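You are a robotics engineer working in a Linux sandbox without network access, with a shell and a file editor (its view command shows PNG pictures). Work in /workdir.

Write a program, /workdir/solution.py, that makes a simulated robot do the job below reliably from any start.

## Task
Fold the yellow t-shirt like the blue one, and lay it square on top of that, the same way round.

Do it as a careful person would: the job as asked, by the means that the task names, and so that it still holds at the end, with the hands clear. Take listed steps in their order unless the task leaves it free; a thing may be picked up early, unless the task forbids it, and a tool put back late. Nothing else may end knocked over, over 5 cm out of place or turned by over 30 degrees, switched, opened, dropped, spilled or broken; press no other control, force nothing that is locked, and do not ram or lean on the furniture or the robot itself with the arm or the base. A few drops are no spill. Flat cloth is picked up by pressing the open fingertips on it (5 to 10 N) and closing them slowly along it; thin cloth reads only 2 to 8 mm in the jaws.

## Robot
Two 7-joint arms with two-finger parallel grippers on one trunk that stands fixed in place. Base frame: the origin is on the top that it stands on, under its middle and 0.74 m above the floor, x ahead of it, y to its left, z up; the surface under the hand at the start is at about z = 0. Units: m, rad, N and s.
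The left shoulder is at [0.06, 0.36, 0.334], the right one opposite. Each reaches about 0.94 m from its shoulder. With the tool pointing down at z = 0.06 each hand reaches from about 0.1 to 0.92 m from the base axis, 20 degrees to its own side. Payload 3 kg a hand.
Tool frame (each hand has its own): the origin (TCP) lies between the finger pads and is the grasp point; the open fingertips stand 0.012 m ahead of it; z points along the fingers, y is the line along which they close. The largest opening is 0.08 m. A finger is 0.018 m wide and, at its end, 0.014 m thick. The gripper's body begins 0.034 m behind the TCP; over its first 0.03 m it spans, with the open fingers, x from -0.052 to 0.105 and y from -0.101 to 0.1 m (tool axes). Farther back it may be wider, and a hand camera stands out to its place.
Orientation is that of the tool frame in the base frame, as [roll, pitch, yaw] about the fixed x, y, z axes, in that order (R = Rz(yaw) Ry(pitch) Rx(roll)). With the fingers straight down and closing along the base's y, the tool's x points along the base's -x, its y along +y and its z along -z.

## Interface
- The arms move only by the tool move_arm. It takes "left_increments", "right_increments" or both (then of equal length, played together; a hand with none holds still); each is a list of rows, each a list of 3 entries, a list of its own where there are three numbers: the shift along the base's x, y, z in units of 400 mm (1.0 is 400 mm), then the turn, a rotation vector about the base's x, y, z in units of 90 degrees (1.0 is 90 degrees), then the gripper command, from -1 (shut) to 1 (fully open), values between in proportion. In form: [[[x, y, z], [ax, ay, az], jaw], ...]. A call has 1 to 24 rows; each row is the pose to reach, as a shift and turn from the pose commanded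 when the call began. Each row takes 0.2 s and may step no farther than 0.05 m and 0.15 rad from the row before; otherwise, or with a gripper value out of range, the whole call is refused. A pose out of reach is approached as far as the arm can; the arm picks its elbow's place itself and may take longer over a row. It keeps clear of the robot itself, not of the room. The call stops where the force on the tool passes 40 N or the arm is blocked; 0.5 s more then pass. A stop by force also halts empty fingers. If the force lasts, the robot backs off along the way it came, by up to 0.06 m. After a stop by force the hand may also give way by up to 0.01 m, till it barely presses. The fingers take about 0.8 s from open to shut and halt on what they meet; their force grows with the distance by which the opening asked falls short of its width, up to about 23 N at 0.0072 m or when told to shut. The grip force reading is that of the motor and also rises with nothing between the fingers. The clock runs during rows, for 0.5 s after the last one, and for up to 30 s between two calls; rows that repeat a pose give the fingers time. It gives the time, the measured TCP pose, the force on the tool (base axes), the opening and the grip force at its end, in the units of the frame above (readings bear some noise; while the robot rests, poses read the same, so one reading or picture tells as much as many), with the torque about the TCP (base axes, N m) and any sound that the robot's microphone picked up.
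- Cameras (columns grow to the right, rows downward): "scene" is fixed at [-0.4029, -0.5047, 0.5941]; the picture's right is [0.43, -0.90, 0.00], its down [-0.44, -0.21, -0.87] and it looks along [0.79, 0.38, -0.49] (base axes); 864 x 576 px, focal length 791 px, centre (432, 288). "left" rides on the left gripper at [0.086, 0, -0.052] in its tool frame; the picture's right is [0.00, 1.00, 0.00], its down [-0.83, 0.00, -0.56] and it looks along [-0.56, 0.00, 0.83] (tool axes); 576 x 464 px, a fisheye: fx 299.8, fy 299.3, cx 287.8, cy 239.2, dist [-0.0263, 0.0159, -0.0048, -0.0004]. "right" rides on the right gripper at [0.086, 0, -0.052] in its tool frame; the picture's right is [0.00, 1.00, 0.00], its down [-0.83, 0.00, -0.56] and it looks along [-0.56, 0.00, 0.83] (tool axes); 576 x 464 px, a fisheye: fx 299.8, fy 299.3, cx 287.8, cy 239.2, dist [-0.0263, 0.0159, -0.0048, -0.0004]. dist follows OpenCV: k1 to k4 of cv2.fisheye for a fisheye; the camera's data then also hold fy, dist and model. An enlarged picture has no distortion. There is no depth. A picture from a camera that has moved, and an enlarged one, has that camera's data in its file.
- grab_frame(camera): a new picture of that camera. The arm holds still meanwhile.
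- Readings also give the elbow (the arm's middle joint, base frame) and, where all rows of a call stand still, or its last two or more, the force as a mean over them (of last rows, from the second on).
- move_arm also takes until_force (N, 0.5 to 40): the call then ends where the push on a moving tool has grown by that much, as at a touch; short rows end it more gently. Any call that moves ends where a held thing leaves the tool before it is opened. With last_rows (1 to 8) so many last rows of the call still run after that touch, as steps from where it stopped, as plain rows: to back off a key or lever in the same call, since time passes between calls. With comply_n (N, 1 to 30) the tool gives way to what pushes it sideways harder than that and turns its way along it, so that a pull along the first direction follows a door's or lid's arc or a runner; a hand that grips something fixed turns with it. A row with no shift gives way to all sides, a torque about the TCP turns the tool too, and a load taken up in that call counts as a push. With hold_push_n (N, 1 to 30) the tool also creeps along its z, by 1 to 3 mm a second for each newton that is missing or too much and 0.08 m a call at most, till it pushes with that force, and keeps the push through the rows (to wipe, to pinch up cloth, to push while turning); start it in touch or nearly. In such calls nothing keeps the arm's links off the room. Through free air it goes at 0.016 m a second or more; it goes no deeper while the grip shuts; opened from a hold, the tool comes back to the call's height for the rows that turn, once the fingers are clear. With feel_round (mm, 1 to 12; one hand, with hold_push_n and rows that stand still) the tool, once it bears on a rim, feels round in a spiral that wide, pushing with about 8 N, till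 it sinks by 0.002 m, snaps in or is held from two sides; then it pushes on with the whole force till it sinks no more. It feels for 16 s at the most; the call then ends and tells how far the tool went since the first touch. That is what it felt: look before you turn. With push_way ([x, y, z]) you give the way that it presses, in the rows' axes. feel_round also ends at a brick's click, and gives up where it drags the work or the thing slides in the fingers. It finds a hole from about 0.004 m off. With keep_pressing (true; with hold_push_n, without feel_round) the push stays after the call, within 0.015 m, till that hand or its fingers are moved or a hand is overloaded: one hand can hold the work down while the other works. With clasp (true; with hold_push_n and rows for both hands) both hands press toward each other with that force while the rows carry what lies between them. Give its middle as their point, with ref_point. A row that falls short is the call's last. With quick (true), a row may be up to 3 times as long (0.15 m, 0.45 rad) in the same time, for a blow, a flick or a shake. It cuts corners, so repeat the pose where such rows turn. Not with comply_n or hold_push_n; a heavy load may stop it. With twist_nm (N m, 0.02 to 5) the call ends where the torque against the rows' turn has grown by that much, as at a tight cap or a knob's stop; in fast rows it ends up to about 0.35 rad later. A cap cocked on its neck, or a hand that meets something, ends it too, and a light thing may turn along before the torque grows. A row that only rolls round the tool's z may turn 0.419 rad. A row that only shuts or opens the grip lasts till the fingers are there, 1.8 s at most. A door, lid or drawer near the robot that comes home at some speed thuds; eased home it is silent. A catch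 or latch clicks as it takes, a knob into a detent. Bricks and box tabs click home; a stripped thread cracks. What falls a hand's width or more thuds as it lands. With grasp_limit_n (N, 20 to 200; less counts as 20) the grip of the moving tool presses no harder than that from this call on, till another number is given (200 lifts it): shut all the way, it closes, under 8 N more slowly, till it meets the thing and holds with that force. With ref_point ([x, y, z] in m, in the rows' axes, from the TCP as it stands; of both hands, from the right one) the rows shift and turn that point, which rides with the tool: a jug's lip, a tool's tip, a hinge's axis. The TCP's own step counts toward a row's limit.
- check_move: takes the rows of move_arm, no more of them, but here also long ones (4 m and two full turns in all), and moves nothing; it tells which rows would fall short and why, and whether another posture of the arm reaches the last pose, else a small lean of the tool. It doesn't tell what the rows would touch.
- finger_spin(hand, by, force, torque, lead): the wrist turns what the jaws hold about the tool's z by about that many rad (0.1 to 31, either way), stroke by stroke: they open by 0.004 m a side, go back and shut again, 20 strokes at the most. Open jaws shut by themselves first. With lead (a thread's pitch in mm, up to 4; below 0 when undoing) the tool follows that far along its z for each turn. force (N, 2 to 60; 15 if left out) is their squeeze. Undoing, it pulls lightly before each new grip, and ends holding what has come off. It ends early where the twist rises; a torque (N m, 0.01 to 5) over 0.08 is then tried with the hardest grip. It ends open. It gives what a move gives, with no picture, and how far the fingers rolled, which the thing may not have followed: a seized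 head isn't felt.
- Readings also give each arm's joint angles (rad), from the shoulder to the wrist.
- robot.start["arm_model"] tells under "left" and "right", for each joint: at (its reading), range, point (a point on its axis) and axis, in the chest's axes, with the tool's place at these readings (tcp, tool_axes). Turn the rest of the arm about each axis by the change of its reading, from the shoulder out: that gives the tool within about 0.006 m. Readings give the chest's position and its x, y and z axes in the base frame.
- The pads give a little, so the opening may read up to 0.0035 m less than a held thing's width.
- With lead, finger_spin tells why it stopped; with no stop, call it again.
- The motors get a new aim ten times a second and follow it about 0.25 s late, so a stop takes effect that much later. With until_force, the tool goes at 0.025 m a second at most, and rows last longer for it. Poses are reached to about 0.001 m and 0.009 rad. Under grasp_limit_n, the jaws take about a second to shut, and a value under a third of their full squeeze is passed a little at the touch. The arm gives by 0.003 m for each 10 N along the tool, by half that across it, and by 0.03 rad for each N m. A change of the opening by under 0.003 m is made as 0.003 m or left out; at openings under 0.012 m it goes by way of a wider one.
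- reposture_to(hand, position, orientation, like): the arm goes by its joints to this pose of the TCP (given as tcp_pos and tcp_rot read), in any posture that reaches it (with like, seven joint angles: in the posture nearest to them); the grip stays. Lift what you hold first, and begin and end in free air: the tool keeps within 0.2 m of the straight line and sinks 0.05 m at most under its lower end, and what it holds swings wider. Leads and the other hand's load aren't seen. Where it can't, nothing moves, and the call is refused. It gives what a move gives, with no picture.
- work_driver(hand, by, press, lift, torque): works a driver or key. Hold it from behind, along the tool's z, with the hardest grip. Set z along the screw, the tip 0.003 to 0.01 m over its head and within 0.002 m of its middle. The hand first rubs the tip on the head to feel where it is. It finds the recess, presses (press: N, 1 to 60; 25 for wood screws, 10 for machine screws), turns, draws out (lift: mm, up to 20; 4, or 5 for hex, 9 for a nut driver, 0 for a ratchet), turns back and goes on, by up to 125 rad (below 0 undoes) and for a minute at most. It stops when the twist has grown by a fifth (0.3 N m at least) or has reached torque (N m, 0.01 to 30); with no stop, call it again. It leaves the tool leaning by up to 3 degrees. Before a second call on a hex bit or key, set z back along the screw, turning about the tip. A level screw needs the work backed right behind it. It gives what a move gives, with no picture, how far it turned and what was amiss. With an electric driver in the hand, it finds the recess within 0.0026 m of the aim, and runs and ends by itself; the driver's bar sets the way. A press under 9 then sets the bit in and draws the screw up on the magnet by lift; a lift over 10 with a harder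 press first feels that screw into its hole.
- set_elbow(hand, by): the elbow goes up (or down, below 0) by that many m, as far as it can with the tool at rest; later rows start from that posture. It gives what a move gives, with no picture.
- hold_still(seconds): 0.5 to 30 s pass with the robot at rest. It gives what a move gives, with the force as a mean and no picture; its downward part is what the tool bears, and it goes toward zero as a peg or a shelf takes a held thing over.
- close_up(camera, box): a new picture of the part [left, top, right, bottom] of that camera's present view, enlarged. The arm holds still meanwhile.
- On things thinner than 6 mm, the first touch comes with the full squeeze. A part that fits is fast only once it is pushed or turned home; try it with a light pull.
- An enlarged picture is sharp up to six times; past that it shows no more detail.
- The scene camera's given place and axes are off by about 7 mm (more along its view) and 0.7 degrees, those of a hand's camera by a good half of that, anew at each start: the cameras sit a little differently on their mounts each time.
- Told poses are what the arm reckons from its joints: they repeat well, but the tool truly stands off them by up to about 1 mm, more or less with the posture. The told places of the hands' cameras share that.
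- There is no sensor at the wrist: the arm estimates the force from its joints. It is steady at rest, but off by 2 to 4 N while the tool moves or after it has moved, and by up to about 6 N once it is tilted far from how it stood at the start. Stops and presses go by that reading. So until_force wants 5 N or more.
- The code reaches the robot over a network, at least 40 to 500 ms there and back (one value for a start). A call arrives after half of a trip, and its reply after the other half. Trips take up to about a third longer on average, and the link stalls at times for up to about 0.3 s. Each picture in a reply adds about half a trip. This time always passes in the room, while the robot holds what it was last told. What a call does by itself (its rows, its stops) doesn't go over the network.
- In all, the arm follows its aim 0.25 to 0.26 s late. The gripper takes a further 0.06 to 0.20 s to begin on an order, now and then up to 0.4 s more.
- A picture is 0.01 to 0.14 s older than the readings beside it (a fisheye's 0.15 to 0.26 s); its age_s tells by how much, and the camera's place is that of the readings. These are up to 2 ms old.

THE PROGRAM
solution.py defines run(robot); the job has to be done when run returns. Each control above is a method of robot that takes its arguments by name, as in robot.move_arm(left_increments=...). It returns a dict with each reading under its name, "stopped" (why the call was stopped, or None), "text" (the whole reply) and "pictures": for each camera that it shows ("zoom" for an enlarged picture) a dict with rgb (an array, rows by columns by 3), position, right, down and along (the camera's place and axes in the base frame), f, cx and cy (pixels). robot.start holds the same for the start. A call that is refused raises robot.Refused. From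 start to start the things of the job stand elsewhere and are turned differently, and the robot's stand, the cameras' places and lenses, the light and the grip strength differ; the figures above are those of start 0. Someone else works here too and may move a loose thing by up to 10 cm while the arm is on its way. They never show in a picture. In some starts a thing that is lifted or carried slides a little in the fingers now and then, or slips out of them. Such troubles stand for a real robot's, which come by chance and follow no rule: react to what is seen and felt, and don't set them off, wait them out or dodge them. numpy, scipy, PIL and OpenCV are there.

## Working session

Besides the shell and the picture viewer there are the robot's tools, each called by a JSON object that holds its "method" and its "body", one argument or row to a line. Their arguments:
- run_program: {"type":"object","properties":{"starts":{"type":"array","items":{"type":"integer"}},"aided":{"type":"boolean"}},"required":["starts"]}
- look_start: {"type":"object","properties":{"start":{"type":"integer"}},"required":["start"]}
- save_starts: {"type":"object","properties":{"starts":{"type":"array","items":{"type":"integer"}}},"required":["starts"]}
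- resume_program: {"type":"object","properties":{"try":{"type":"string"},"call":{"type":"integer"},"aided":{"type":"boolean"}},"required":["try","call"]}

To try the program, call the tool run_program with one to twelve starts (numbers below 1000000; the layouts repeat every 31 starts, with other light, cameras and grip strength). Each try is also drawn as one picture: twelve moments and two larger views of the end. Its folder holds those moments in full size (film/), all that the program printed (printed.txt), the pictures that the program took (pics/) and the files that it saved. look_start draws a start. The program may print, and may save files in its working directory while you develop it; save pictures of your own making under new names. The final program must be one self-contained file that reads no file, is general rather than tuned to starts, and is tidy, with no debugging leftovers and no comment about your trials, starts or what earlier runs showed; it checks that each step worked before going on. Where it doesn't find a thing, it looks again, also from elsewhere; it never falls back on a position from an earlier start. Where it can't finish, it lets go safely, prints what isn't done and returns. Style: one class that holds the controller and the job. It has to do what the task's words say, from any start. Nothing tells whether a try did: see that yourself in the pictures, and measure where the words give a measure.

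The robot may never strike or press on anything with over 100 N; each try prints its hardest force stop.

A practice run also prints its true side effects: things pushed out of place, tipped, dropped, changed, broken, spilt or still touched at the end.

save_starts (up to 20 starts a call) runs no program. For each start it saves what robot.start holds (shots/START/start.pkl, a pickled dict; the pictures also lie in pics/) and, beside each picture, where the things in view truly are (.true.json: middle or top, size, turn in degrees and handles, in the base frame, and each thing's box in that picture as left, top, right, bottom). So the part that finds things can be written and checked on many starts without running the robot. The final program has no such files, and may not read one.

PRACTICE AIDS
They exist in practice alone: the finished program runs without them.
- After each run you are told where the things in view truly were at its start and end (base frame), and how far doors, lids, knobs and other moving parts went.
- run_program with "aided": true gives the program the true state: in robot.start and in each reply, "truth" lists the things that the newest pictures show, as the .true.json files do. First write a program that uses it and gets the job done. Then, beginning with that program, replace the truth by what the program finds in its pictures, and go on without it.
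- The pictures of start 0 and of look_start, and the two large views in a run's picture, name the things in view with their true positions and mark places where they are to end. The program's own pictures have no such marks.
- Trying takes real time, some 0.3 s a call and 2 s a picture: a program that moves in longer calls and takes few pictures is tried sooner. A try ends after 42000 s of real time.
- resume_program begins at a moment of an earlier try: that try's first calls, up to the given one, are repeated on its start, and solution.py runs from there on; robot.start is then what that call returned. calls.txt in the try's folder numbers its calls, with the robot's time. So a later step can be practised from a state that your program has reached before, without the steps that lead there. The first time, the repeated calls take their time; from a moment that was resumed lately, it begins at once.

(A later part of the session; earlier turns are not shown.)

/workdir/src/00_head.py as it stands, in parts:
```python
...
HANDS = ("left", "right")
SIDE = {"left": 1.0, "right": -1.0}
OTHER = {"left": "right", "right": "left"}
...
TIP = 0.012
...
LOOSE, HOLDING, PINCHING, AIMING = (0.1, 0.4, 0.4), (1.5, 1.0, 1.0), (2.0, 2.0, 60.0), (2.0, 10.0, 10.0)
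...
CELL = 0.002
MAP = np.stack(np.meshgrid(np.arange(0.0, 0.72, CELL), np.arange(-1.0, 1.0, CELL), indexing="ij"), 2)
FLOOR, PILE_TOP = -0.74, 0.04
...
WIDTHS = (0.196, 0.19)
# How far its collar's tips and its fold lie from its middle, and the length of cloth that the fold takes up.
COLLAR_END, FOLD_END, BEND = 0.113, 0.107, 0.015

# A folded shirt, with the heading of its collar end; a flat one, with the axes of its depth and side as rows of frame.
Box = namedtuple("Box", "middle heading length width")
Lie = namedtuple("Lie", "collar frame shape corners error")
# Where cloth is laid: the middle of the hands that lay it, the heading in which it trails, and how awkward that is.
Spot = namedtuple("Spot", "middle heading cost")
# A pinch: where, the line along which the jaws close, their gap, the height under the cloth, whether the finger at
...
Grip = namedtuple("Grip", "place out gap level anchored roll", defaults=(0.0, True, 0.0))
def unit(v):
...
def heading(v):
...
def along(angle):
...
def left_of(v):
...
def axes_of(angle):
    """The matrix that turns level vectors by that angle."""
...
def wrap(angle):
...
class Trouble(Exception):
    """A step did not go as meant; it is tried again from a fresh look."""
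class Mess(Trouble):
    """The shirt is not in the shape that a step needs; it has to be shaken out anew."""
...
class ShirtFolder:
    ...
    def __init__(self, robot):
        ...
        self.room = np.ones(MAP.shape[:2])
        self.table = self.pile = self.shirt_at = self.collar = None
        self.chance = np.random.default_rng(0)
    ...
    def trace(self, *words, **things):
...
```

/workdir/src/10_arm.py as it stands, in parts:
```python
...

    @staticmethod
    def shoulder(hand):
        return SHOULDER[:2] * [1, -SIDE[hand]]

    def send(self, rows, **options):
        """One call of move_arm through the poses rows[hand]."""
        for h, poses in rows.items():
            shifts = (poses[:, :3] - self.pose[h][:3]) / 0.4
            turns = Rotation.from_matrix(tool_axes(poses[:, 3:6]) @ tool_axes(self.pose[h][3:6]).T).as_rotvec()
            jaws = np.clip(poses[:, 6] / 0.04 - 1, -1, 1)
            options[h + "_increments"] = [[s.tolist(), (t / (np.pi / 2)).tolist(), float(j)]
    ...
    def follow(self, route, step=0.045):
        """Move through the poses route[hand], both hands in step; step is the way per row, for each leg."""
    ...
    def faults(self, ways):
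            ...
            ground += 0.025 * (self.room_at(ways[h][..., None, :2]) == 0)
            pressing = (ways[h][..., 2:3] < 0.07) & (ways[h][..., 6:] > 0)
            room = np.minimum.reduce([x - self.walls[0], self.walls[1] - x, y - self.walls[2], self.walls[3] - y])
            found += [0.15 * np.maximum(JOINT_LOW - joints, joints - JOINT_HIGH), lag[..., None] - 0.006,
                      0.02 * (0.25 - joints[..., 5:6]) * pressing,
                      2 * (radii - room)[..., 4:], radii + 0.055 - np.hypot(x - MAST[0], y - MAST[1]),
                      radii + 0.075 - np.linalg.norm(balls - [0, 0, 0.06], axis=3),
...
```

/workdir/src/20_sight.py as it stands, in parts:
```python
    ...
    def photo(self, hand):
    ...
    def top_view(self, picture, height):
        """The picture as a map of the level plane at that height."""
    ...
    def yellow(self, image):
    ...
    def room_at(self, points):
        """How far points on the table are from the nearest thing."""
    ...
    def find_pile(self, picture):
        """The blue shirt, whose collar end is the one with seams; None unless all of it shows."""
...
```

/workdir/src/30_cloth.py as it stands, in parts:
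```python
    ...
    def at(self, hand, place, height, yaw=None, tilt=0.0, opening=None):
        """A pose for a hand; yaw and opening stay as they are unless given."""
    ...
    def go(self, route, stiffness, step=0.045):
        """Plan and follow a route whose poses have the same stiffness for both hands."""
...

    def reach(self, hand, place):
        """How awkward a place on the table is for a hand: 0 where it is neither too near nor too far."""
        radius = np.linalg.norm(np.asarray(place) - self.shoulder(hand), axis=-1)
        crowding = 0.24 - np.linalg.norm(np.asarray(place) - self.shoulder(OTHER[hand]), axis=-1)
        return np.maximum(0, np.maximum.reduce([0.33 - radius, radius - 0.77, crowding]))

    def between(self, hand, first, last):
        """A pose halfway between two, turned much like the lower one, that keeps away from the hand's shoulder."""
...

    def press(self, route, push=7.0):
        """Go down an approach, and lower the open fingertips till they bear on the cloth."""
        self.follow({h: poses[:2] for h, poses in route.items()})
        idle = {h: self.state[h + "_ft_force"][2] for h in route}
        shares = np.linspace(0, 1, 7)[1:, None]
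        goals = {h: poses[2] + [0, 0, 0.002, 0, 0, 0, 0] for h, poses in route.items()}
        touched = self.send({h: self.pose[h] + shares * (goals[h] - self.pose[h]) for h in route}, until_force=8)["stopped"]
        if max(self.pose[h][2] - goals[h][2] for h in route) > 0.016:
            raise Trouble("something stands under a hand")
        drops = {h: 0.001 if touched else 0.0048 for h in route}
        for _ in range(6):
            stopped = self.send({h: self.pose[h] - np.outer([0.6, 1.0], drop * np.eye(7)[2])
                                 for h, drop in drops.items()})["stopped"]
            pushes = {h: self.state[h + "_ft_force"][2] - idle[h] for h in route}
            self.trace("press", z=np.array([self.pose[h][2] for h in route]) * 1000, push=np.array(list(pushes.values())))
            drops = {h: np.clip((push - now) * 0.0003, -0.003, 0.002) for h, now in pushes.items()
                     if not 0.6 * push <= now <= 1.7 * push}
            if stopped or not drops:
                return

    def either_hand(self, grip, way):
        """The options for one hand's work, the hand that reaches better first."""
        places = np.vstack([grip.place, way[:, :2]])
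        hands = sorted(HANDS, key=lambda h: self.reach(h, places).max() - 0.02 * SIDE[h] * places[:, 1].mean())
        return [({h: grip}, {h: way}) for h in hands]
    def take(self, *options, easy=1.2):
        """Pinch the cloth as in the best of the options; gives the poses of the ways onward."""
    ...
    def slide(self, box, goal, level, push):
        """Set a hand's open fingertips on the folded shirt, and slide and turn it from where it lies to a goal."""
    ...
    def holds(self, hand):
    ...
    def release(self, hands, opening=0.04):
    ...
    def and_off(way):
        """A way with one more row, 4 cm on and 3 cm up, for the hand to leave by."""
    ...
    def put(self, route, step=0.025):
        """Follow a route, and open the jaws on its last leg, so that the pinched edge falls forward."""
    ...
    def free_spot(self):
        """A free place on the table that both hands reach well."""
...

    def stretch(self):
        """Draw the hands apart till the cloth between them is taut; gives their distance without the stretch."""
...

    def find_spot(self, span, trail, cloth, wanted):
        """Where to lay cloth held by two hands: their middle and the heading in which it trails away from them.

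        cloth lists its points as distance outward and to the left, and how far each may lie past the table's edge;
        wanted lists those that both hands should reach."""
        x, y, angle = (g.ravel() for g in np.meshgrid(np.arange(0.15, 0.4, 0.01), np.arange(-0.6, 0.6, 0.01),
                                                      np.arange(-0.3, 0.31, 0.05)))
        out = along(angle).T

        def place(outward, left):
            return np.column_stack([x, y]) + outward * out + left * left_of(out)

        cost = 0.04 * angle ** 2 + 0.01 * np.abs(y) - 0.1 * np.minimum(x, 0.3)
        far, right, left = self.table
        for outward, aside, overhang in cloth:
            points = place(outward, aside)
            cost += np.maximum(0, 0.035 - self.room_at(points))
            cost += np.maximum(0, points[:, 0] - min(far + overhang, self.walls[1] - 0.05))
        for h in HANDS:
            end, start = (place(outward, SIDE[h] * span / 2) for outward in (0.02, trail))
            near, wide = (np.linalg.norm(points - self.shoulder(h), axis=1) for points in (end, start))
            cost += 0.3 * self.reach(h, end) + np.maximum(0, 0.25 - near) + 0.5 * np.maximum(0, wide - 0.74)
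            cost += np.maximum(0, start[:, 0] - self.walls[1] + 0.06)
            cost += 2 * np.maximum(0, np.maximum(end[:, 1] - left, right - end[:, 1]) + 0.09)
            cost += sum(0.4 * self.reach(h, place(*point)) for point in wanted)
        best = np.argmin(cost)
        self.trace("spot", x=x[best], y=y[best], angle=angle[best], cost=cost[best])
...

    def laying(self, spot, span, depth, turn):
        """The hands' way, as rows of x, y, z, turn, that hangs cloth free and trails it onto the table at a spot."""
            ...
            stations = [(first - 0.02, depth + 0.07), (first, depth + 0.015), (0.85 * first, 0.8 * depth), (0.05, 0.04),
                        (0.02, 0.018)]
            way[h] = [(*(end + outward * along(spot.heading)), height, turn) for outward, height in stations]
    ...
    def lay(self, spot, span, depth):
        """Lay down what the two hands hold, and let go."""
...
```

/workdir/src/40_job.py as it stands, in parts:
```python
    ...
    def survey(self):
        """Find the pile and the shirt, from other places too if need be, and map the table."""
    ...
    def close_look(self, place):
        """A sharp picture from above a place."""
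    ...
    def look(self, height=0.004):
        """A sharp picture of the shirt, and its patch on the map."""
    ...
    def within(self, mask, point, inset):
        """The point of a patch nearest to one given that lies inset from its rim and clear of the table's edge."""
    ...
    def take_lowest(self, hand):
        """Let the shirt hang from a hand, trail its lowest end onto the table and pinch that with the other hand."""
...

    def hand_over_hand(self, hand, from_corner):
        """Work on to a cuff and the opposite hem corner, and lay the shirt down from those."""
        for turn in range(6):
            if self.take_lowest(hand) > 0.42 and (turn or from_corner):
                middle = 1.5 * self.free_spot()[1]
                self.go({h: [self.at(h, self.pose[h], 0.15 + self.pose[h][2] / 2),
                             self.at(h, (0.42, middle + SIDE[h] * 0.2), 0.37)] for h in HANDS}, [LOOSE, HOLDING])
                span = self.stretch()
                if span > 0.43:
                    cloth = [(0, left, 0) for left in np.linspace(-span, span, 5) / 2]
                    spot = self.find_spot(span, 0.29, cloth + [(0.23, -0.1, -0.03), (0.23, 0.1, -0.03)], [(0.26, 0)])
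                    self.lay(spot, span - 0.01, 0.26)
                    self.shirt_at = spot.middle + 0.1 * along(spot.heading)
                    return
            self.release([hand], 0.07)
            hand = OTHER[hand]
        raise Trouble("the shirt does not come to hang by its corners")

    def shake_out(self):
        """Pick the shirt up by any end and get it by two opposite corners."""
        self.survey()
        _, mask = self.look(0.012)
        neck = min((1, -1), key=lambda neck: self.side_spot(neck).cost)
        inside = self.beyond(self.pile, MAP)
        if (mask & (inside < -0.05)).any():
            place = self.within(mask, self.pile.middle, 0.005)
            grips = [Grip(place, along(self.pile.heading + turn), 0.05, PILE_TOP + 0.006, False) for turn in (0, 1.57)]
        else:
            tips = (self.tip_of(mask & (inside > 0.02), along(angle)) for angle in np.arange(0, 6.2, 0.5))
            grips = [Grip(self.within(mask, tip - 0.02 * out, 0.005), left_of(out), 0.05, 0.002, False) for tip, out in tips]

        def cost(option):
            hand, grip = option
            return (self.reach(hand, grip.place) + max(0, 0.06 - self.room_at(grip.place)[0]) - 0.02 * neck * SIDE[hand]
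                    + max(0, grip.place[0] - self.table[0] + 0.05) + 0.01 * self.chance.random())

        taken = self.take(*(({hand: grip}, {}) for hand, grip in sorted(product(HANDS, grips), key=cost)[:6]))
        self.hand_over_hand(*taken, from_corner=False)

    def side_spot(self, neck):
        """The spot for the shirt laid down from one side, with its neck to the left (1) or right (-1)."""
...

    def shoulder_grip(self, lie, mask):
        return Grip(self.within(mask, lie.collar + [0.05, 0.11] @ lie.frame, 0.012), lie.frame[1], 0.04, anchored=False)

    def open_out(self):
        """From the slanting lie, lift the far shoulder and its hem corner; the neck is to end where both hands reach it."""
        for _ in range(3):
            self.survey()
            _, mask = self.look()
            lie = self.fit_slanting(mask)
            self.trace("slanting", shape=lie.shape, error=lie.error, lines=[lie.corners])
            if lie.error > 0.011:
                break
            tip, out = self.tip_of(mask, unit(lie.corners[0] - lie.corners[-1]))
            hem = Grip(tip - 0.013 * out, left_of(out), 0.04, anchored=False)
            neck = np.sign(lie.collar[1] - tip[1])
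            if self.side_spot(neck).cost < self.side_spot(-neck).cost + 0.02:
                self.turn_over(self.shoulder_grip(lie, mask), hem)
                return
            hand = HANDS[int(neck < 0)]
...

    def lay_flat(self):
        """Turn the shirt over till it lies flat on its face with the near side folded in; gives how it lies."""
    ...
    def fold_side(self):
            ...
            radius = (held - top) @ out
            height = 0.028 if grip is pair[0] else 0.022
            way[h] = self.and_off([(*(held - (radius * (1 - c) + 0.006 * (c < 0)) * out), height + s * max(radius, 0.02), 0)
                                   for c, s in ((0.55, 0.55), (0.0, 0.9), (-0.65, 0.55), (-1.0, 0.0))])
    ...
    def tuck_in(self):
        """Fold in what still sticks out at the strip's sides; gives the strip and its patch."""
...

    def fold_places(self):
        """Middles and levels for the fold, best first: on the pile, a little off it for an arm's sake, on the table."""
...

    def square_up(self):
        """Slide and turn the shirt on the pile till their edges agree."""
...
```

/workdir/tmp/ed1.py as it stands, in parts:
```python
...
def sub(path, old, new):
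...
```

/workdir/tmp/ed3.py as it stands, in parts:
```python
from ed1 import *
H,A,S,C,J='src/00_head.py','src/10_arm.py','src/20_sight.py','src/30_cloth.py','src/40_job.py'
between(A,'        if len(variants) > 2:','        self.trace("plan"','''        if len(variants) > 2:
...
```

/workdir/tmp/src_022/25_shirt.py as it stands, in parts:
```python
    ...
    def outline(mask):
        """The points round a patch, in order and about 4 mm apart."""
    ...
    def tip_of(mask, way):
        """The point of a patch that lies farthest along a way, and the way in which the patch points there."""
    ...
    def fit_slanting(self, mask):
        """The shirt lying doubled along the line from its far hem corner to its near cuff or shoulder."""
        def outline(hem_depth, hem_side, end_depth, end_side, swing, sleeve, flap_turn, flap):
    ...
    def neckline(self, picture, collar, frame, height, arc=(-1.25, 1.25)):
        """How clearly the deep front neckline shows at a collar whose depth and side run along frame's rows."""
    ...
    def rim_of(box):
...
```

View /workdir/tmp/a.png

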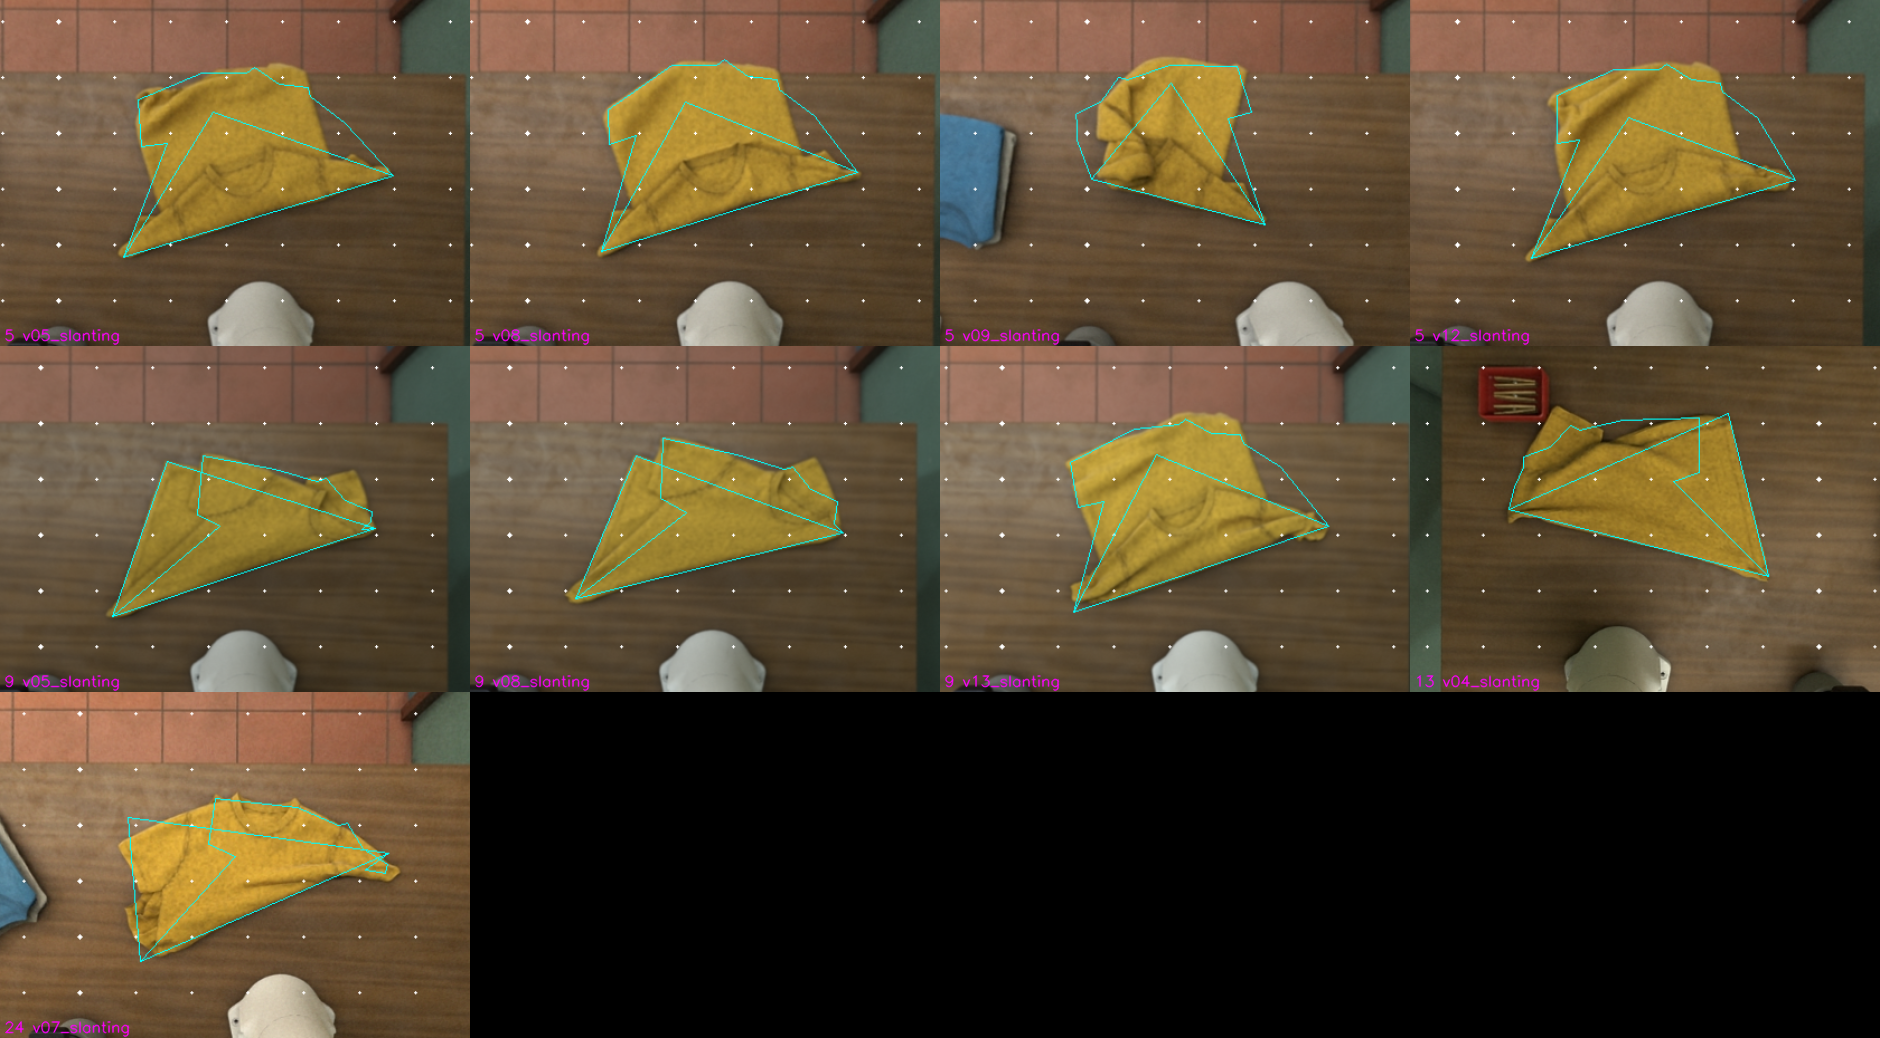

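```bash
cd /workdir && rm -rf tmp/src_023 && cp -r src tmp/src_023 && cat tmp/ed1.py | head -30 && cat > tmp/e24.py <<'EOF'
from ed1 import sub, between
H, A, S, T, C, J = ('src/' + f for f in ('00_head.py', '10_arm.py', '20_sight.py', '25_shirt.py', '30_cloth.py', '40_job.py'))

sub(H, '''# How far its collar's tips and its fold lie from its middle, and the length of cloth that the fold takes up.
COLLAR_END, FOLD_END, BEND = 0.113, 0.107, 0.015
''', '''# How far its hem ends short of its shoulders.
HEM_SHORT = 0.008
''')
sub(A, '''            pressing = (ways[h][..., 2:3] < 0.07) & (ways[h][..., 6:] > 0)
''', '')
sub(A, '''                      0.02 * (0.25 - joints[..., 5:6]) * pressing,
                      2 * (radii - room)[..., 4:],''', '''                      2 * (radii + 0.006 - room)[..., 4:],''')

sub(T, '''    @staticmethod
    def distances(points, corners):''', '''    @staticmethod
    def end_of(points, way):
        """Where two lines just inside a patch's sides, the left one first, leave its end that lies along a way."""
        axes = axes_of(heading(way))
        depth, side = (points @ axes).T
        lines = np.percentile(side[np.abs(depth - np.percentile(depth, 99.5) + 0.055) < 0.015], [99, 1]) + [-0.02, 0.02]
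        return np.array([axes @ [depth[np.abs(side - line) < 0.006].max(), line] for line in lines])

    @staticmethod
    def distances(points, corners):''')

sub(C, '''    def reach(self, hand, place):
        """How awkward a place on the table is for a hand: 0 where it is neither too near nor too far."""''',
'''    def reach(self, hand, place, least=0.33):
        """How awkward a place on the table is for a hand: 0 where it is neither too near nor too far."""''')
sub(C, "np.maximum.reduce([0.33 - radius,", "np.maximum.reduce([least - radius,")
between(C, "    def press(self, route, push=7.0):", "    def either_hand(", '''    def press(self, route, push=7.0):
        """Go down an approach, and lower the open fingertips till they bear on the cloth or skim the bare table."""
        self.follow({h: poses[:2] for h, poses in route.items()})
        idle = {h: self.state[h + "_ft_force"][2] for h in route}
        shares = np.linspace(0, 1, 7)[1:, None]
        goals = {h: poses[2] + [0, 0, 0.002, 0, 0, 0, 0] for h, poses in route.items()}
        lowest = {h: TIP + 0.0015 + np.abs(goal[4:6]) @ [0.009, goal[6] / 2 + 0.01] for h, goal in goals.items()}
        touched = self.send({h: self.pose[h] + shares * (goals[h] - self.pose[h]) for h in route}, until_force=8)["stopped"]
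        if max(self.pose[h][2] - goals[h][2] for h in route) > 0.016:
            raise Trouble("something stands under a hand")
        drops = {h: 0.001 if touched else 0.0048 for h in route}
        for _ in range(7):
            rows = {h: self.pose[h] - np.outer([0.6, 1.0], min(drop, self.pose[h][2] - lowest[h]) * np.eye(7)[2])
                    for h, drop in drops.items()}
            stopped = self.send(rows)["stopped"]
            pushes = {h: self.state[h + "_ft_force"][2] - idle[h] for h in route}
            self.trace("press", z=np.array([self.pose[h][2] for h in route]) * 1000, push=np.array(list(pushes.values())))
            drops = {h: np.clip((push - now) * 0.0004, -0.003, 0.003) for h, now in pushes.items()
                     if now > 1.7 * push or now < 0.6 * push and self.pose[h][2] > lowest[h] + 0.0002}
            if stopped or not drops:
                return

''')
sub(C, "self.reach(h, places).max() - 0.02", "self.reach(h, places).max() + self.reach(h, grip.place, 0.42) - 0.02")
between(C, "    def stretch(self):", "    def find_spot(", '''    def stretch(self, limit):
        """Draw the hands apart, to a limit or till the cloth is taut; gives their distance without the stretch."""
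        hand = min(HANDS, key=lambda h: abs(self.pose[h][1]))
        apart = self.pose[hand][:3] - self.pose[OTHER[hand]][:3]
        way = np.r_[limit * unit(apart) - apart, 0, 0, 0, 0]
        self.send({hand: self.pose[hand] + np.outer(np.linspace(0, 1, 7)[1:], way)}, until_force=5)
        self.trace("state", span=np.linalg.norm(self.pose["left"][:3] - self.pose["right"][:3]))
        if not all(self.holds(h) for h in HANDS):
            raise Mess("the shirt slipped from the fingers")
        return 0.93 * np.linalg.norm(self.pose["left"][:3] - self.pose["right"][:3])

    @staticmethod
    def placed(middles, angles, point):
        """A point, given as ahead and to the left, of each of many things that lie at those places and headings."""
        ahead = along(angles).T
        return middles + point[0] * ahead + point[1] * left_of(ahead)

''')
between(C, "    def find_spot(", "    def laying(", '''    def find_spot(self, span, trail, cloth, wanted):
        """Where to lay cloth held by two hands: their middle and the heading in which it trails away from them.

        cloth lists its points as distance outward and to the left, and how far each may lie past the table's edge;
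        both hands should reach one of the points wanted."""
        x, y, angle = (g.ravel() for g in np.meshgrid(np.arange(0.15, 0.4, 0.01), np.arange(-0.6, 0.6, 0.01),
                                                      np.arange(-0.3, 0.31, 0.05)))
        middles = np.column_stack([x, y])
        cost = 0.04 * angle ** 2 + 0.01 * np.abs(y) - 0.1 * np.minimum(x, 0.3)
        cost += 0.4 * np.min([sum(self.reach(h, self.placed(middles, angle, point)) for h in HANDS) for point in wanted], 0)
        far, right, left = self.table
        for *point, overhang in cloth:
            points = self.placed(middles, angle, point)
            cost += np.maximum(0, 0.035 - self.room_at(points))
            cost += np.maximum(0, points[:, 0] - min(far + overhang, self.walls[1] - 0.05))
        for h in HANDS:
            end, start = (self.placed(middles, angle, (outward, SIDE[h] * span / 2)) for outward in (0.02, trail))
            near, wide = (np.linalg.norm(points - self.shoulder(h), axis=1) for points in (end, start))
            cost += 0.3 * self.reach(h, end) + np.maximum(0, 0.25 - near) + 0.5 * np.maximum(0, wide - 0.74)
            cost += np.maximum(0, start[:, 0] - self.walls[1] + 0.06)
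            cost += 2 * np.maximum(0, np.maximum(end[:, 1] - left, right - end[:, 1]) + 0.09)
        best = np.argmin(cost)
        self.trace("spot", x=x[best], y=y[best], angle=angle[best], cost=cost[best])
        return Spot(middles[best], angle[best])

''')
sub(C, "(0.02, 0.018)]", "(0.02, 0.022)]")
sub(H, '''# Where cloth is laid: the middle of the hands that lay it, the heading in which it trails, and how awkward that is.
Spot = namedtuple("Spot", "middle heading cost")''', '''# Where cloth is laid: the middle of the hands that lay it and the heading in which it trails.
Spot = namedtuple("Spot", "middle heading")''')
sub(H, "self.table = self.pile = self.shirt_at = self.collar = None", "self.table = self.pile = self.shirt_at = self.collar = self.face_up = None")

between(J, "    def hand_over_hand(", "    def shoulder_grip(", '''    def hand_over_hand(self, hand, from_corner):
        """Work on to a cuff and the opposite hem corner, and lay the shirt down from those."""
        for turn in range(6):
            if self.take_lowest(hand) > 0.42 and (turn or from_corner):
                middle = 1.5 * self.free_spot()[1]
                self.go({h: [self.at(h, self.pose[h], 0.15 + self.pose[h][2] / 2),
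                             self.at(h, (0.42, middle + SIDE[h] * 0.2), 0.37)] for h in HANDS}, [LOOSE, HOLDING])
                span = self.stretch(0.53)
                if span > 0.435:
                    cloth = [(0, left, 0) for left in np.linspace(-span, span, 5) / 2]
                    cloth += [(outward, side * left, -0.03) for outward, left in ((0.23, 0.1), (0.17, 0.18)) for side in (1, -1)]
                    spot = self.find_spot(span, 0.29, cloth, [(0.26, 0)])
                    self.lay(spot, span - 0.01, 0.26)
                    self.shirt_at = spot.middle + 0.1 * along(spot.heading)
                    return
            self.release([hand], 0.07)
            hand = OTHER[hand]
        raise Trouble("the shirt does not come to hang by its corners")

    def pick_up(self, mask, angles):
        """Pinch the handiest of the shirt's ends that point in those directions; gives the hand."""
        inside = self.beyond(self.pile, MAP)
        if (mask & (inside > 0.04)).sum() < 400:
            place = self.within(mask, self.pile.middle, 0.005)
            grips = [Grip(place, along(self.pile.heading + turn), 0.05, PILE_TOP + 0.006, False) for turn in (0, 1.57)]
        else:
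            tips = (self.tip_of(mask & (inside > 0.04), along(angle)) for angle in angles)
            grips = [Grip(self.within(mask, tip - 0.018 * out, 0.005), left_of(out), 0.05, 0.002, False) for tip, out in tips]

        def cost(option):
            hand, grip = option
            return (self.reach(hand, grip.place, 0.42) + max(0, 0.06 - self.room_at(grip.place)[0])
                    + max(0, grip.place[0] - self.table[0] + 0.04) + 0.01 * self.chance.random())

        hand, = self.take(*(({hand: grip}, {}) for hand, grip in sorted(product(HANDS, grips), key=cost)[:6]))
        return hand

    def shake_out(self):
        """Pick the shirt up by any end and get it by two opposite corners."""
        self.survey()
        _, mask = self.look(0.012)
        self.hand_over_hand(self.pick_up(mask, np.arange(0, 6.2, 0.5)), from_corner=False)

    def side_spot(self, neck):
        """The spot for the shirt laid down from one side, with its neck to the left (1) or right (-1)."""
        cloth = [(outward, neck * left, -0.03) for outward in (0, 0.245) for left in (-0.197, -0.09, 0.02, 0.12, 0.22)]
        return self.find_spot(0.37, 0.335, cloth + [(0.335, neck * 0.118, 0.03)], [(0.02, 0.19), (0.02, -0.19)])

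    def turn_over(self, shoulder, hem):
        """Lift the shirt by a shoulder and the hem on that side, and trail it down with that side nearest."""
        neck = np.sign(shoulder.place[1] - hem.place[1])
        grips = dict(zip(HANDS, (shoulder, hem)[::int(neck)]))
        spot = self.side_spot(neck)
        apart = grips["left"].place - grips["right"].place
        turn = wrap(spot.heading + np.pi / 2 - heading(apart))
        way = self.laying(spot, min(np.linalg.norm(apart), 0.34), 0.34, turn)
        for h in HANDS:
            way[h].insert(0, (*(0.6 * grips[h].place + 0.4 * np.array(way[h][0][:2])), 0.2, 0.4 * turn))
        self.follow({h: poses[:2] for h, poses in self.take((grips, way)).items()})
        self.lay(spot, self.stretch(0.395), 0.34)
        self.shirt_at = spot.middle + 0.13 * along(spot.heading)

''')
between(J, "    def open_out(self):", "    def lay_flat(", '''    def open_out(self):
        """From the slanting lie, lift the far shoulder and its hem corner; from any other, try a corner not yet held."""
        for _ in range(5):
            self.survey()
            _, mask = self.look()
            lie = self.fit_slanting(mask)
            self.trace("slanting", shape=lie.shape, error=lie.error, lines=[lie.corners])
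            if lie.error < 0.01:
                tip, out = self.tip_of(mask, unit(lie.corners[0] - lie.corners[-1]))
                self.turn_over(self.shoulder_grip(lie, mask), Grip(tip - 0.018 * out, left_of(out), 0.045, anchored=False))
                return
            self.hand_over_hand(self.pick_up(mask, (-0.7, 0.7)), from_corner=lie.error < 0.016)
        raise Mess("the shirt does not lie spread between its corners")

''')
sub(J, '''            height = 0.028 if grip is pair[0] else 0.022
            way[h] = self.and_off([(*(held - (radius * (1 - c) + 0.006 * (c < 0)) * out), height + s * max(radius, 0.02), 0)''',
'''            height, tug = (0.028, 0.018) if grip is pair[0] else (0.022, 0.006)
            way[h] = self.and_off([(*(held - (radius * (1 - c) + tug * (c < 0)) * out), height + s * max(radius, 0.02), 0)''')

between(J, "    def fold_places(self):", "    def square_up(", '''    def end_grips(self, mask, out, bite):
        """Two pinches, the left one first, through all layers of the end that lies along out; and how deep they reach."""
        ends = self.end_of(MAP[mask], out)
        inner = (ends @ out).min() - bite
        gaps = np.minimum(ends @ out - inner + 0.008, 0.08)
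        level = 0.14 * bite
        return [Grip(end + (inner + gap / 2 - end @ out) * out, out, gap, level, roll=0.11) for end, gap in zip(ends, gaps)], inner

    def fold_in_half(self):
        """Carry the strip's nearer end over to its other one, having drawn it in till both hands reach that far."""
        strip, mask = self.tuck_in()
        self.face_up = strip.middle[1] * np.sin(strip.heading) < -0.04
        out = along(strip.heading + np.pi * (not self.face_up))
        pair, inner = self.end_grips(mask, out, 0.025)
        rest = self.end_of(MAP[mask], -out)
        landing = rest.mean(0) + (0.028 + HEM_SHORT * (-1 if self.face_up else 1)) * out
        radius, aside = (inner - landing @ out) / 2, (landing - (pair[0].place + pair[1].place) / 2) @ left_of(out)
        hands, options = HANDS[::int(np.sign(out[1]))], []
        for limit, order in product((0.26, 0.23, 0.19), (1, -1)):
            pull = max(abs(landing[1]) - limit, 0.0) / abs(out[1])
            stations = [(0.3 * pull - 0.015, 0.075, 0), (pull - 0.045, 0.13, 0)]
            stations += [(pull - (1 - c) * radius, 0.03 + s * radius, (1 - c) / 2)
                         for c, s in ((-0.1, 0.86), (-0.55, 0.58), (-0.9, 0.2), (-1.0, 0.0))]
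            grips = dict(zip(hands[::order], pair))
            options.append((grips, {h: self.and_off([(*(grip.place + (ahead - grip.gap / 2) * out + share * aside * left_of(out)),
                                                      height, 0) for ahead, height, share in stations])
                                    for h, grip in grips.items()}))
        self.trace("half", up=self.face_up, landing=landing, radius=radius, points=[*(g.place for g in pair), *rest])
        route = self.take(*options, easy=2.0)
        rest += np.mean([route[h][-2, :2] for h in HANDS], 0) - landing
        self.follow({h: poses[:3] for h, poses in route.items()}, 0.03)
        shift = self.end_shift(rest, -out)
        self.put({h: poses[3:] + np.outer([0.6, 1, 1, 1], np.r_[shift, np.zeros(5)]) for h, poses in route.items()})
        self.shirt_at, self.collar = rest.mean(0) + shift + 0.1 * out, heading(-out)

    def end_shift(self, expected, way):
        """How far the strip's end on the table lies from where it is expected, as the hands' cameras see it."""
        shifts = []
        for h in HANDS:
            view = self.top_view(self.photo(h), 0.005)
            window = Box(expected.mean(0), heading(way), 0.26, 0.3)
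            points = MAP[self.yellow(view) & (self.beyond(window, MAP) < 0)]
            if len(points) > 1500:
                ends = self.end_of(points, way)
                self.trace("hem", view=view, shift=np.mean(ends - expected, 0), spans=np.linalg.norm([ends[0] - ends[1], expected[0] - expected[1]], axis=1), points=[*expected, *ends])
                if abs(np.diff(ends - expected, axis=0)[0] @ left_of(way)) < 0.02:
                    shifts.append(np.mean(ends - expected, 0))
        return np.clip(np.mean(shifts, 0), -0.06, 0.06) if shifts else np.zeros(2)

    # ----------------------------------------------------------------- stacking

    def inspect(self, level):
        """The folded shirt and its patch, having seen that it is neat and shows its collar."""
        picture, mask = self.look(level + 0.012)
        box = self.fit_box(mask, self.collar)
        self.collar = box.heading
        frame = -axes_of(box.heading).T
        front, offset = self.neckline(picture, box.middle - (box.length / 2 + 0.008) * frame[0], frame, level + 0.018)
        over, fill = self.beyond(box, self.outline(mask)).max(), mask.sum() * CELL ** 2 / (box.length * box.width)
        self.trace("packet", box=np.hstack(box), front=front, offset=offset, over=over, fill=fill, lines=[self.rim_of(box), self.rim_of(self.pile)])
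        if not (0.17 < box.length < 0.26 and 0.15 < box.width < 0.23 and over < 0.04):
            raise Mess("the shirt is not folded neatly")
        return box, mask

    def carriers(self):
        """The hands for the left and the right corner of the folded shirt's open end, and its heading over the pile."""
        order = np.sign(np.cos(self.pile.heading)) * (1 if self.face_up else -1)
        return HANDS[::int(order)], self.pile.heading + np.pi * (not self.face_up)

    def find_stage(self, box):
        """The best place for the folded shirt to be taken by both hands; its own if that is nearly as good."""
        dx, dy, turn = (g.ravel() for g in np.meshgrid(0.015 * np.arange(-12, 13), 0.02 * np.arange(-14, 15),
                                                       0.2 * np.arange(-11, 12)))
        shifts, (hands, last) = np.column_stack([dx, dy]), self.carriers()
        middles, angles = box.middle + shifts, box.heading + turn
        cost = 0.03 * np.hypot(dx, dy) + 0.005 * np.abs(turn) + 0.015 * ((dx != 0) | (dy != 0) | (turn != 0))
        cost += 0.006 * wrap(last - angles) ** 2
        far, right, left = self.table
        for share, point in product((0.5, 1.0), self.rim_of(box._replace(middle=np.zeros(2), heading=0.0))):
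            points = self.placed(box.middle + share * shifts, box.heading + share * turn, point)
            cost += np.maximum(0, 0.025 * share - self.room_at(points))
            cost += share * np.maximum(0, np.maximum.reduce([points[:, 0] - far + 0.02, 0.1 - points[:, 0],
                                                             points[:, 1] - left, right - points[:, 1]]))
        places = {h: self.placed(middles, angles, (box.length / 2 - 0.02, side * 0.075)) for h, side in zip(hands, (1, -1))}
        for h, place in places.items():
            arm = place - self.shoulder(h)
            cost += self.reach(h, place, 0.4) + np.maximum(0, place[:, 0] - self.walls[1] + 0.14)
            cost += 0.03 * np.maximum(0, 1 + ((place - places[OTHER[h]]) * arm).sum(1) / 0.15 / np.hypot(*arm.T)) ** 2 / 4
        best = np.argmin(cost)
        self.trace("stages", best=np.array([cost[best], *middles[best], wrap(angles[best]), turn[best]]))
        return box._replace(middle=middles[best], heading=angles[best])

    def carrying(self, start, half, turn, hang, goal):
        """A hand's way that lifts the folded shirt by its open end and trails it onto the pile, fold first.

        The hand begins at start, where the shirt hangs by that much below it, and ends half to the left of goal."""
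        def station(back, height):
            return (*(goal + axes_of(self.pile.heading) @ [-back, half]), PILE_TOP + TIP + height, turn)

        stations = [station(back * hang, up * hang + 0.016) for back, up in
                    ((0.98, 1.2), (0.98, 0.95), (0.78, 0.76), (0.42, 0.52), (0.12, 0.2), (0.0, 0.04))]
        return self.and_off([(*start, 0.1, 0), (*start, stations[0][2], 0), *stations])

    def stack(self):
        """Lift the folded shirt by its open end, with both hands, and lay it on the pile with its collar up."""
        self.survey()
        box, mask = self.inspect(0.0)
        for _ in range(2):
            stage = self.find_stage(box)
            if np.allclose(np.hstack(stage), np.hstack(box)):
                break
            self.slide(box, stage, 0.006, 7.0)
            self.collar = stage.heading
            box, mask = self.inspect(0.0)
        self.pile = self.find_pile(self.close_look(self.pile.middle)) or self.pile
        out, (hands, last) = along(box.heading), self.carriers()
        pair, inner = self.end_grips(mask, out, 0.042)
        fold, tips = np.percentile(MAP[mask] @ out, [0.5, 99.9])
        turn, options = wrap(last - box.heading), []
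        far = OTHER[HANDS[int(self.pile.middle[1] < 0)]]
        for short in (0.0, 0.015, 0.035, 0.06):
            goal = self.pile.middle + (0.003 + inner - (fold + tips) / 2) * along(self.pile.heading)
            goal += short * unit(self.shoulder(far) - goal)
            ways = {}
            for h, grip in zip(hands, pair):
                half = (grip.place - box.middle) @ left_of(out)
                ways[h] = self.carrying(grip.place - grip.gap / 2 * out, half * (1 if self.face_up else -1), turn, inner - fold, goal)
            for h, side in zip(hands, (1, -1)):
                middle = np.mean([way[1:3, :2] for way in ways.values()], (0, 1))
                half = np.linalg.norm(pair[0].place - pair[1].place) / 2
                ways[h + "_"] = (*(middle + side * half * along(box.heading + (np.pi + turn) / 2)), ways[h][2, 2] + 0.02, turn / 2)
            options.append((dict(zip(hands, pair)), {h: np.insert(ways[h], 2, ways[h + "_"], 0) for h in hands}))
        self.trace("carry", length=tips - fold, hang=inner - fold, turn=turn, gaps=np.array([g.gap for g in pair]), points=[g.place for g in pair])
        route = self.take(*options, easy=6.0)
        self.trace("folding", off=np.mean([route[h][-2, :2] - options[0][1][h][-2, :2] for h in HANDS], 0), pile=np.hstack(self.pile), end=np.array([route[h][-2, 3:6] for h in HANDS]).ravel())
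        self.follow({h: poses[:4] for h, poses in route.items()}, 0.03)
        self.trace("film")
        if not all(self.holds(h) for h in HANDS):
            raise Mess("the folded shirt slipped from the fingers")
        self.follow({h: poses[4:7] for h, poses in route.items()}, 0.02)
        self.trace("film")
        self.put({h: poses[7:] for h, poses in route.items()}, 0.02)
        self.shirt_at, self.collar, self.face_up = self.pile.middle, self.pile.heading, True

''')
EOF
PYTHONPATH=tmp python tmp/e24.py && dev/build.sh dev/e12.py && cat tmp/t2.py
```

```text
import re
def sub(path, old, new):
    s = open(path).read()
    assert s.count(old) == 1, (path, old[:60], s.count(old))
    open(path, 'w').write(s.replace(old, new))
def between(path, start, end, new):
    s = open(path).read()
    i = s.index(start); j = s.index(end, i + 1) if end else len(s)
    open(path, 'w').write(s[:i] + new + s[j:])
import sys, os, json; sys.path[:0]=['/workdir/dev','/workdir']
import numpy as np, cv2
import solution as so; from mock import Mock
from solution import *
np.set_printoptions(precision=2,suppress=True,linewidth=200)
tiles=[]
for n in range(31):
    d=f'/workdir/tmp/dry_start{n}'; os.makedirs(d,exist_ok=True); os.chdir(d)
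    m=Mock(n); x=Dev(m); x.shot=lambda *a,**k:None; x.survey()
    p=x.pile; fold=p.middle-0.115*along(p.heading); col=p.middle+0.115*along(p.heading); ac=along(p.heading+np.pi/2)
    rs=[min(max(np.linalg.norm(e+s*.08*ac-x.shoulder('left')) ,np.linalg.norm(e-s*.08*ac-x.shoulder('right'))) for s in (1,-1)) for e in (fold,col)]
    print(n,'table',x.table,'front',x.walls[1],'pile',p.middle,'head %.2f'%p.heading,'shirt',x.shirt_at,'reach',np.array(rs))
    pics={h:x.photo(h) for h in HANDS}
    view=np.where(MAP[...,1:]>0,*(x.top_view(pics[h],0.0) for h in HANDS))
    im=np.ascontiguousarray(view[::-1,::-1]); px=lambda p:(int(round((MAP[0,-1,1]-p[1])/CELL)),int(round((MAP[-1,0,0]-p[0])/CELL)))
    cv2.arrowedLine(im,px(fold),px(col),(255,0,0),3); cv2.putText(im,str(n),(70,60),0,1.8,(255,0,0),4); cv2.line(im,px((0,0)),px((.1,0)),(255,255,255),3)
    tiles.append(cv2.resize(im[:,60:-60],None,fx=.45,fy=.45,interpolation=cv2.INTER_AREA))
tiles.append(tiles[0]*0)
cv2.imwrite('/workdir/tmp/layouts.png',np.vstack([np.hstack(tiles[i:i+4]) for i in range(0,32,4)])[...,::-1])
```

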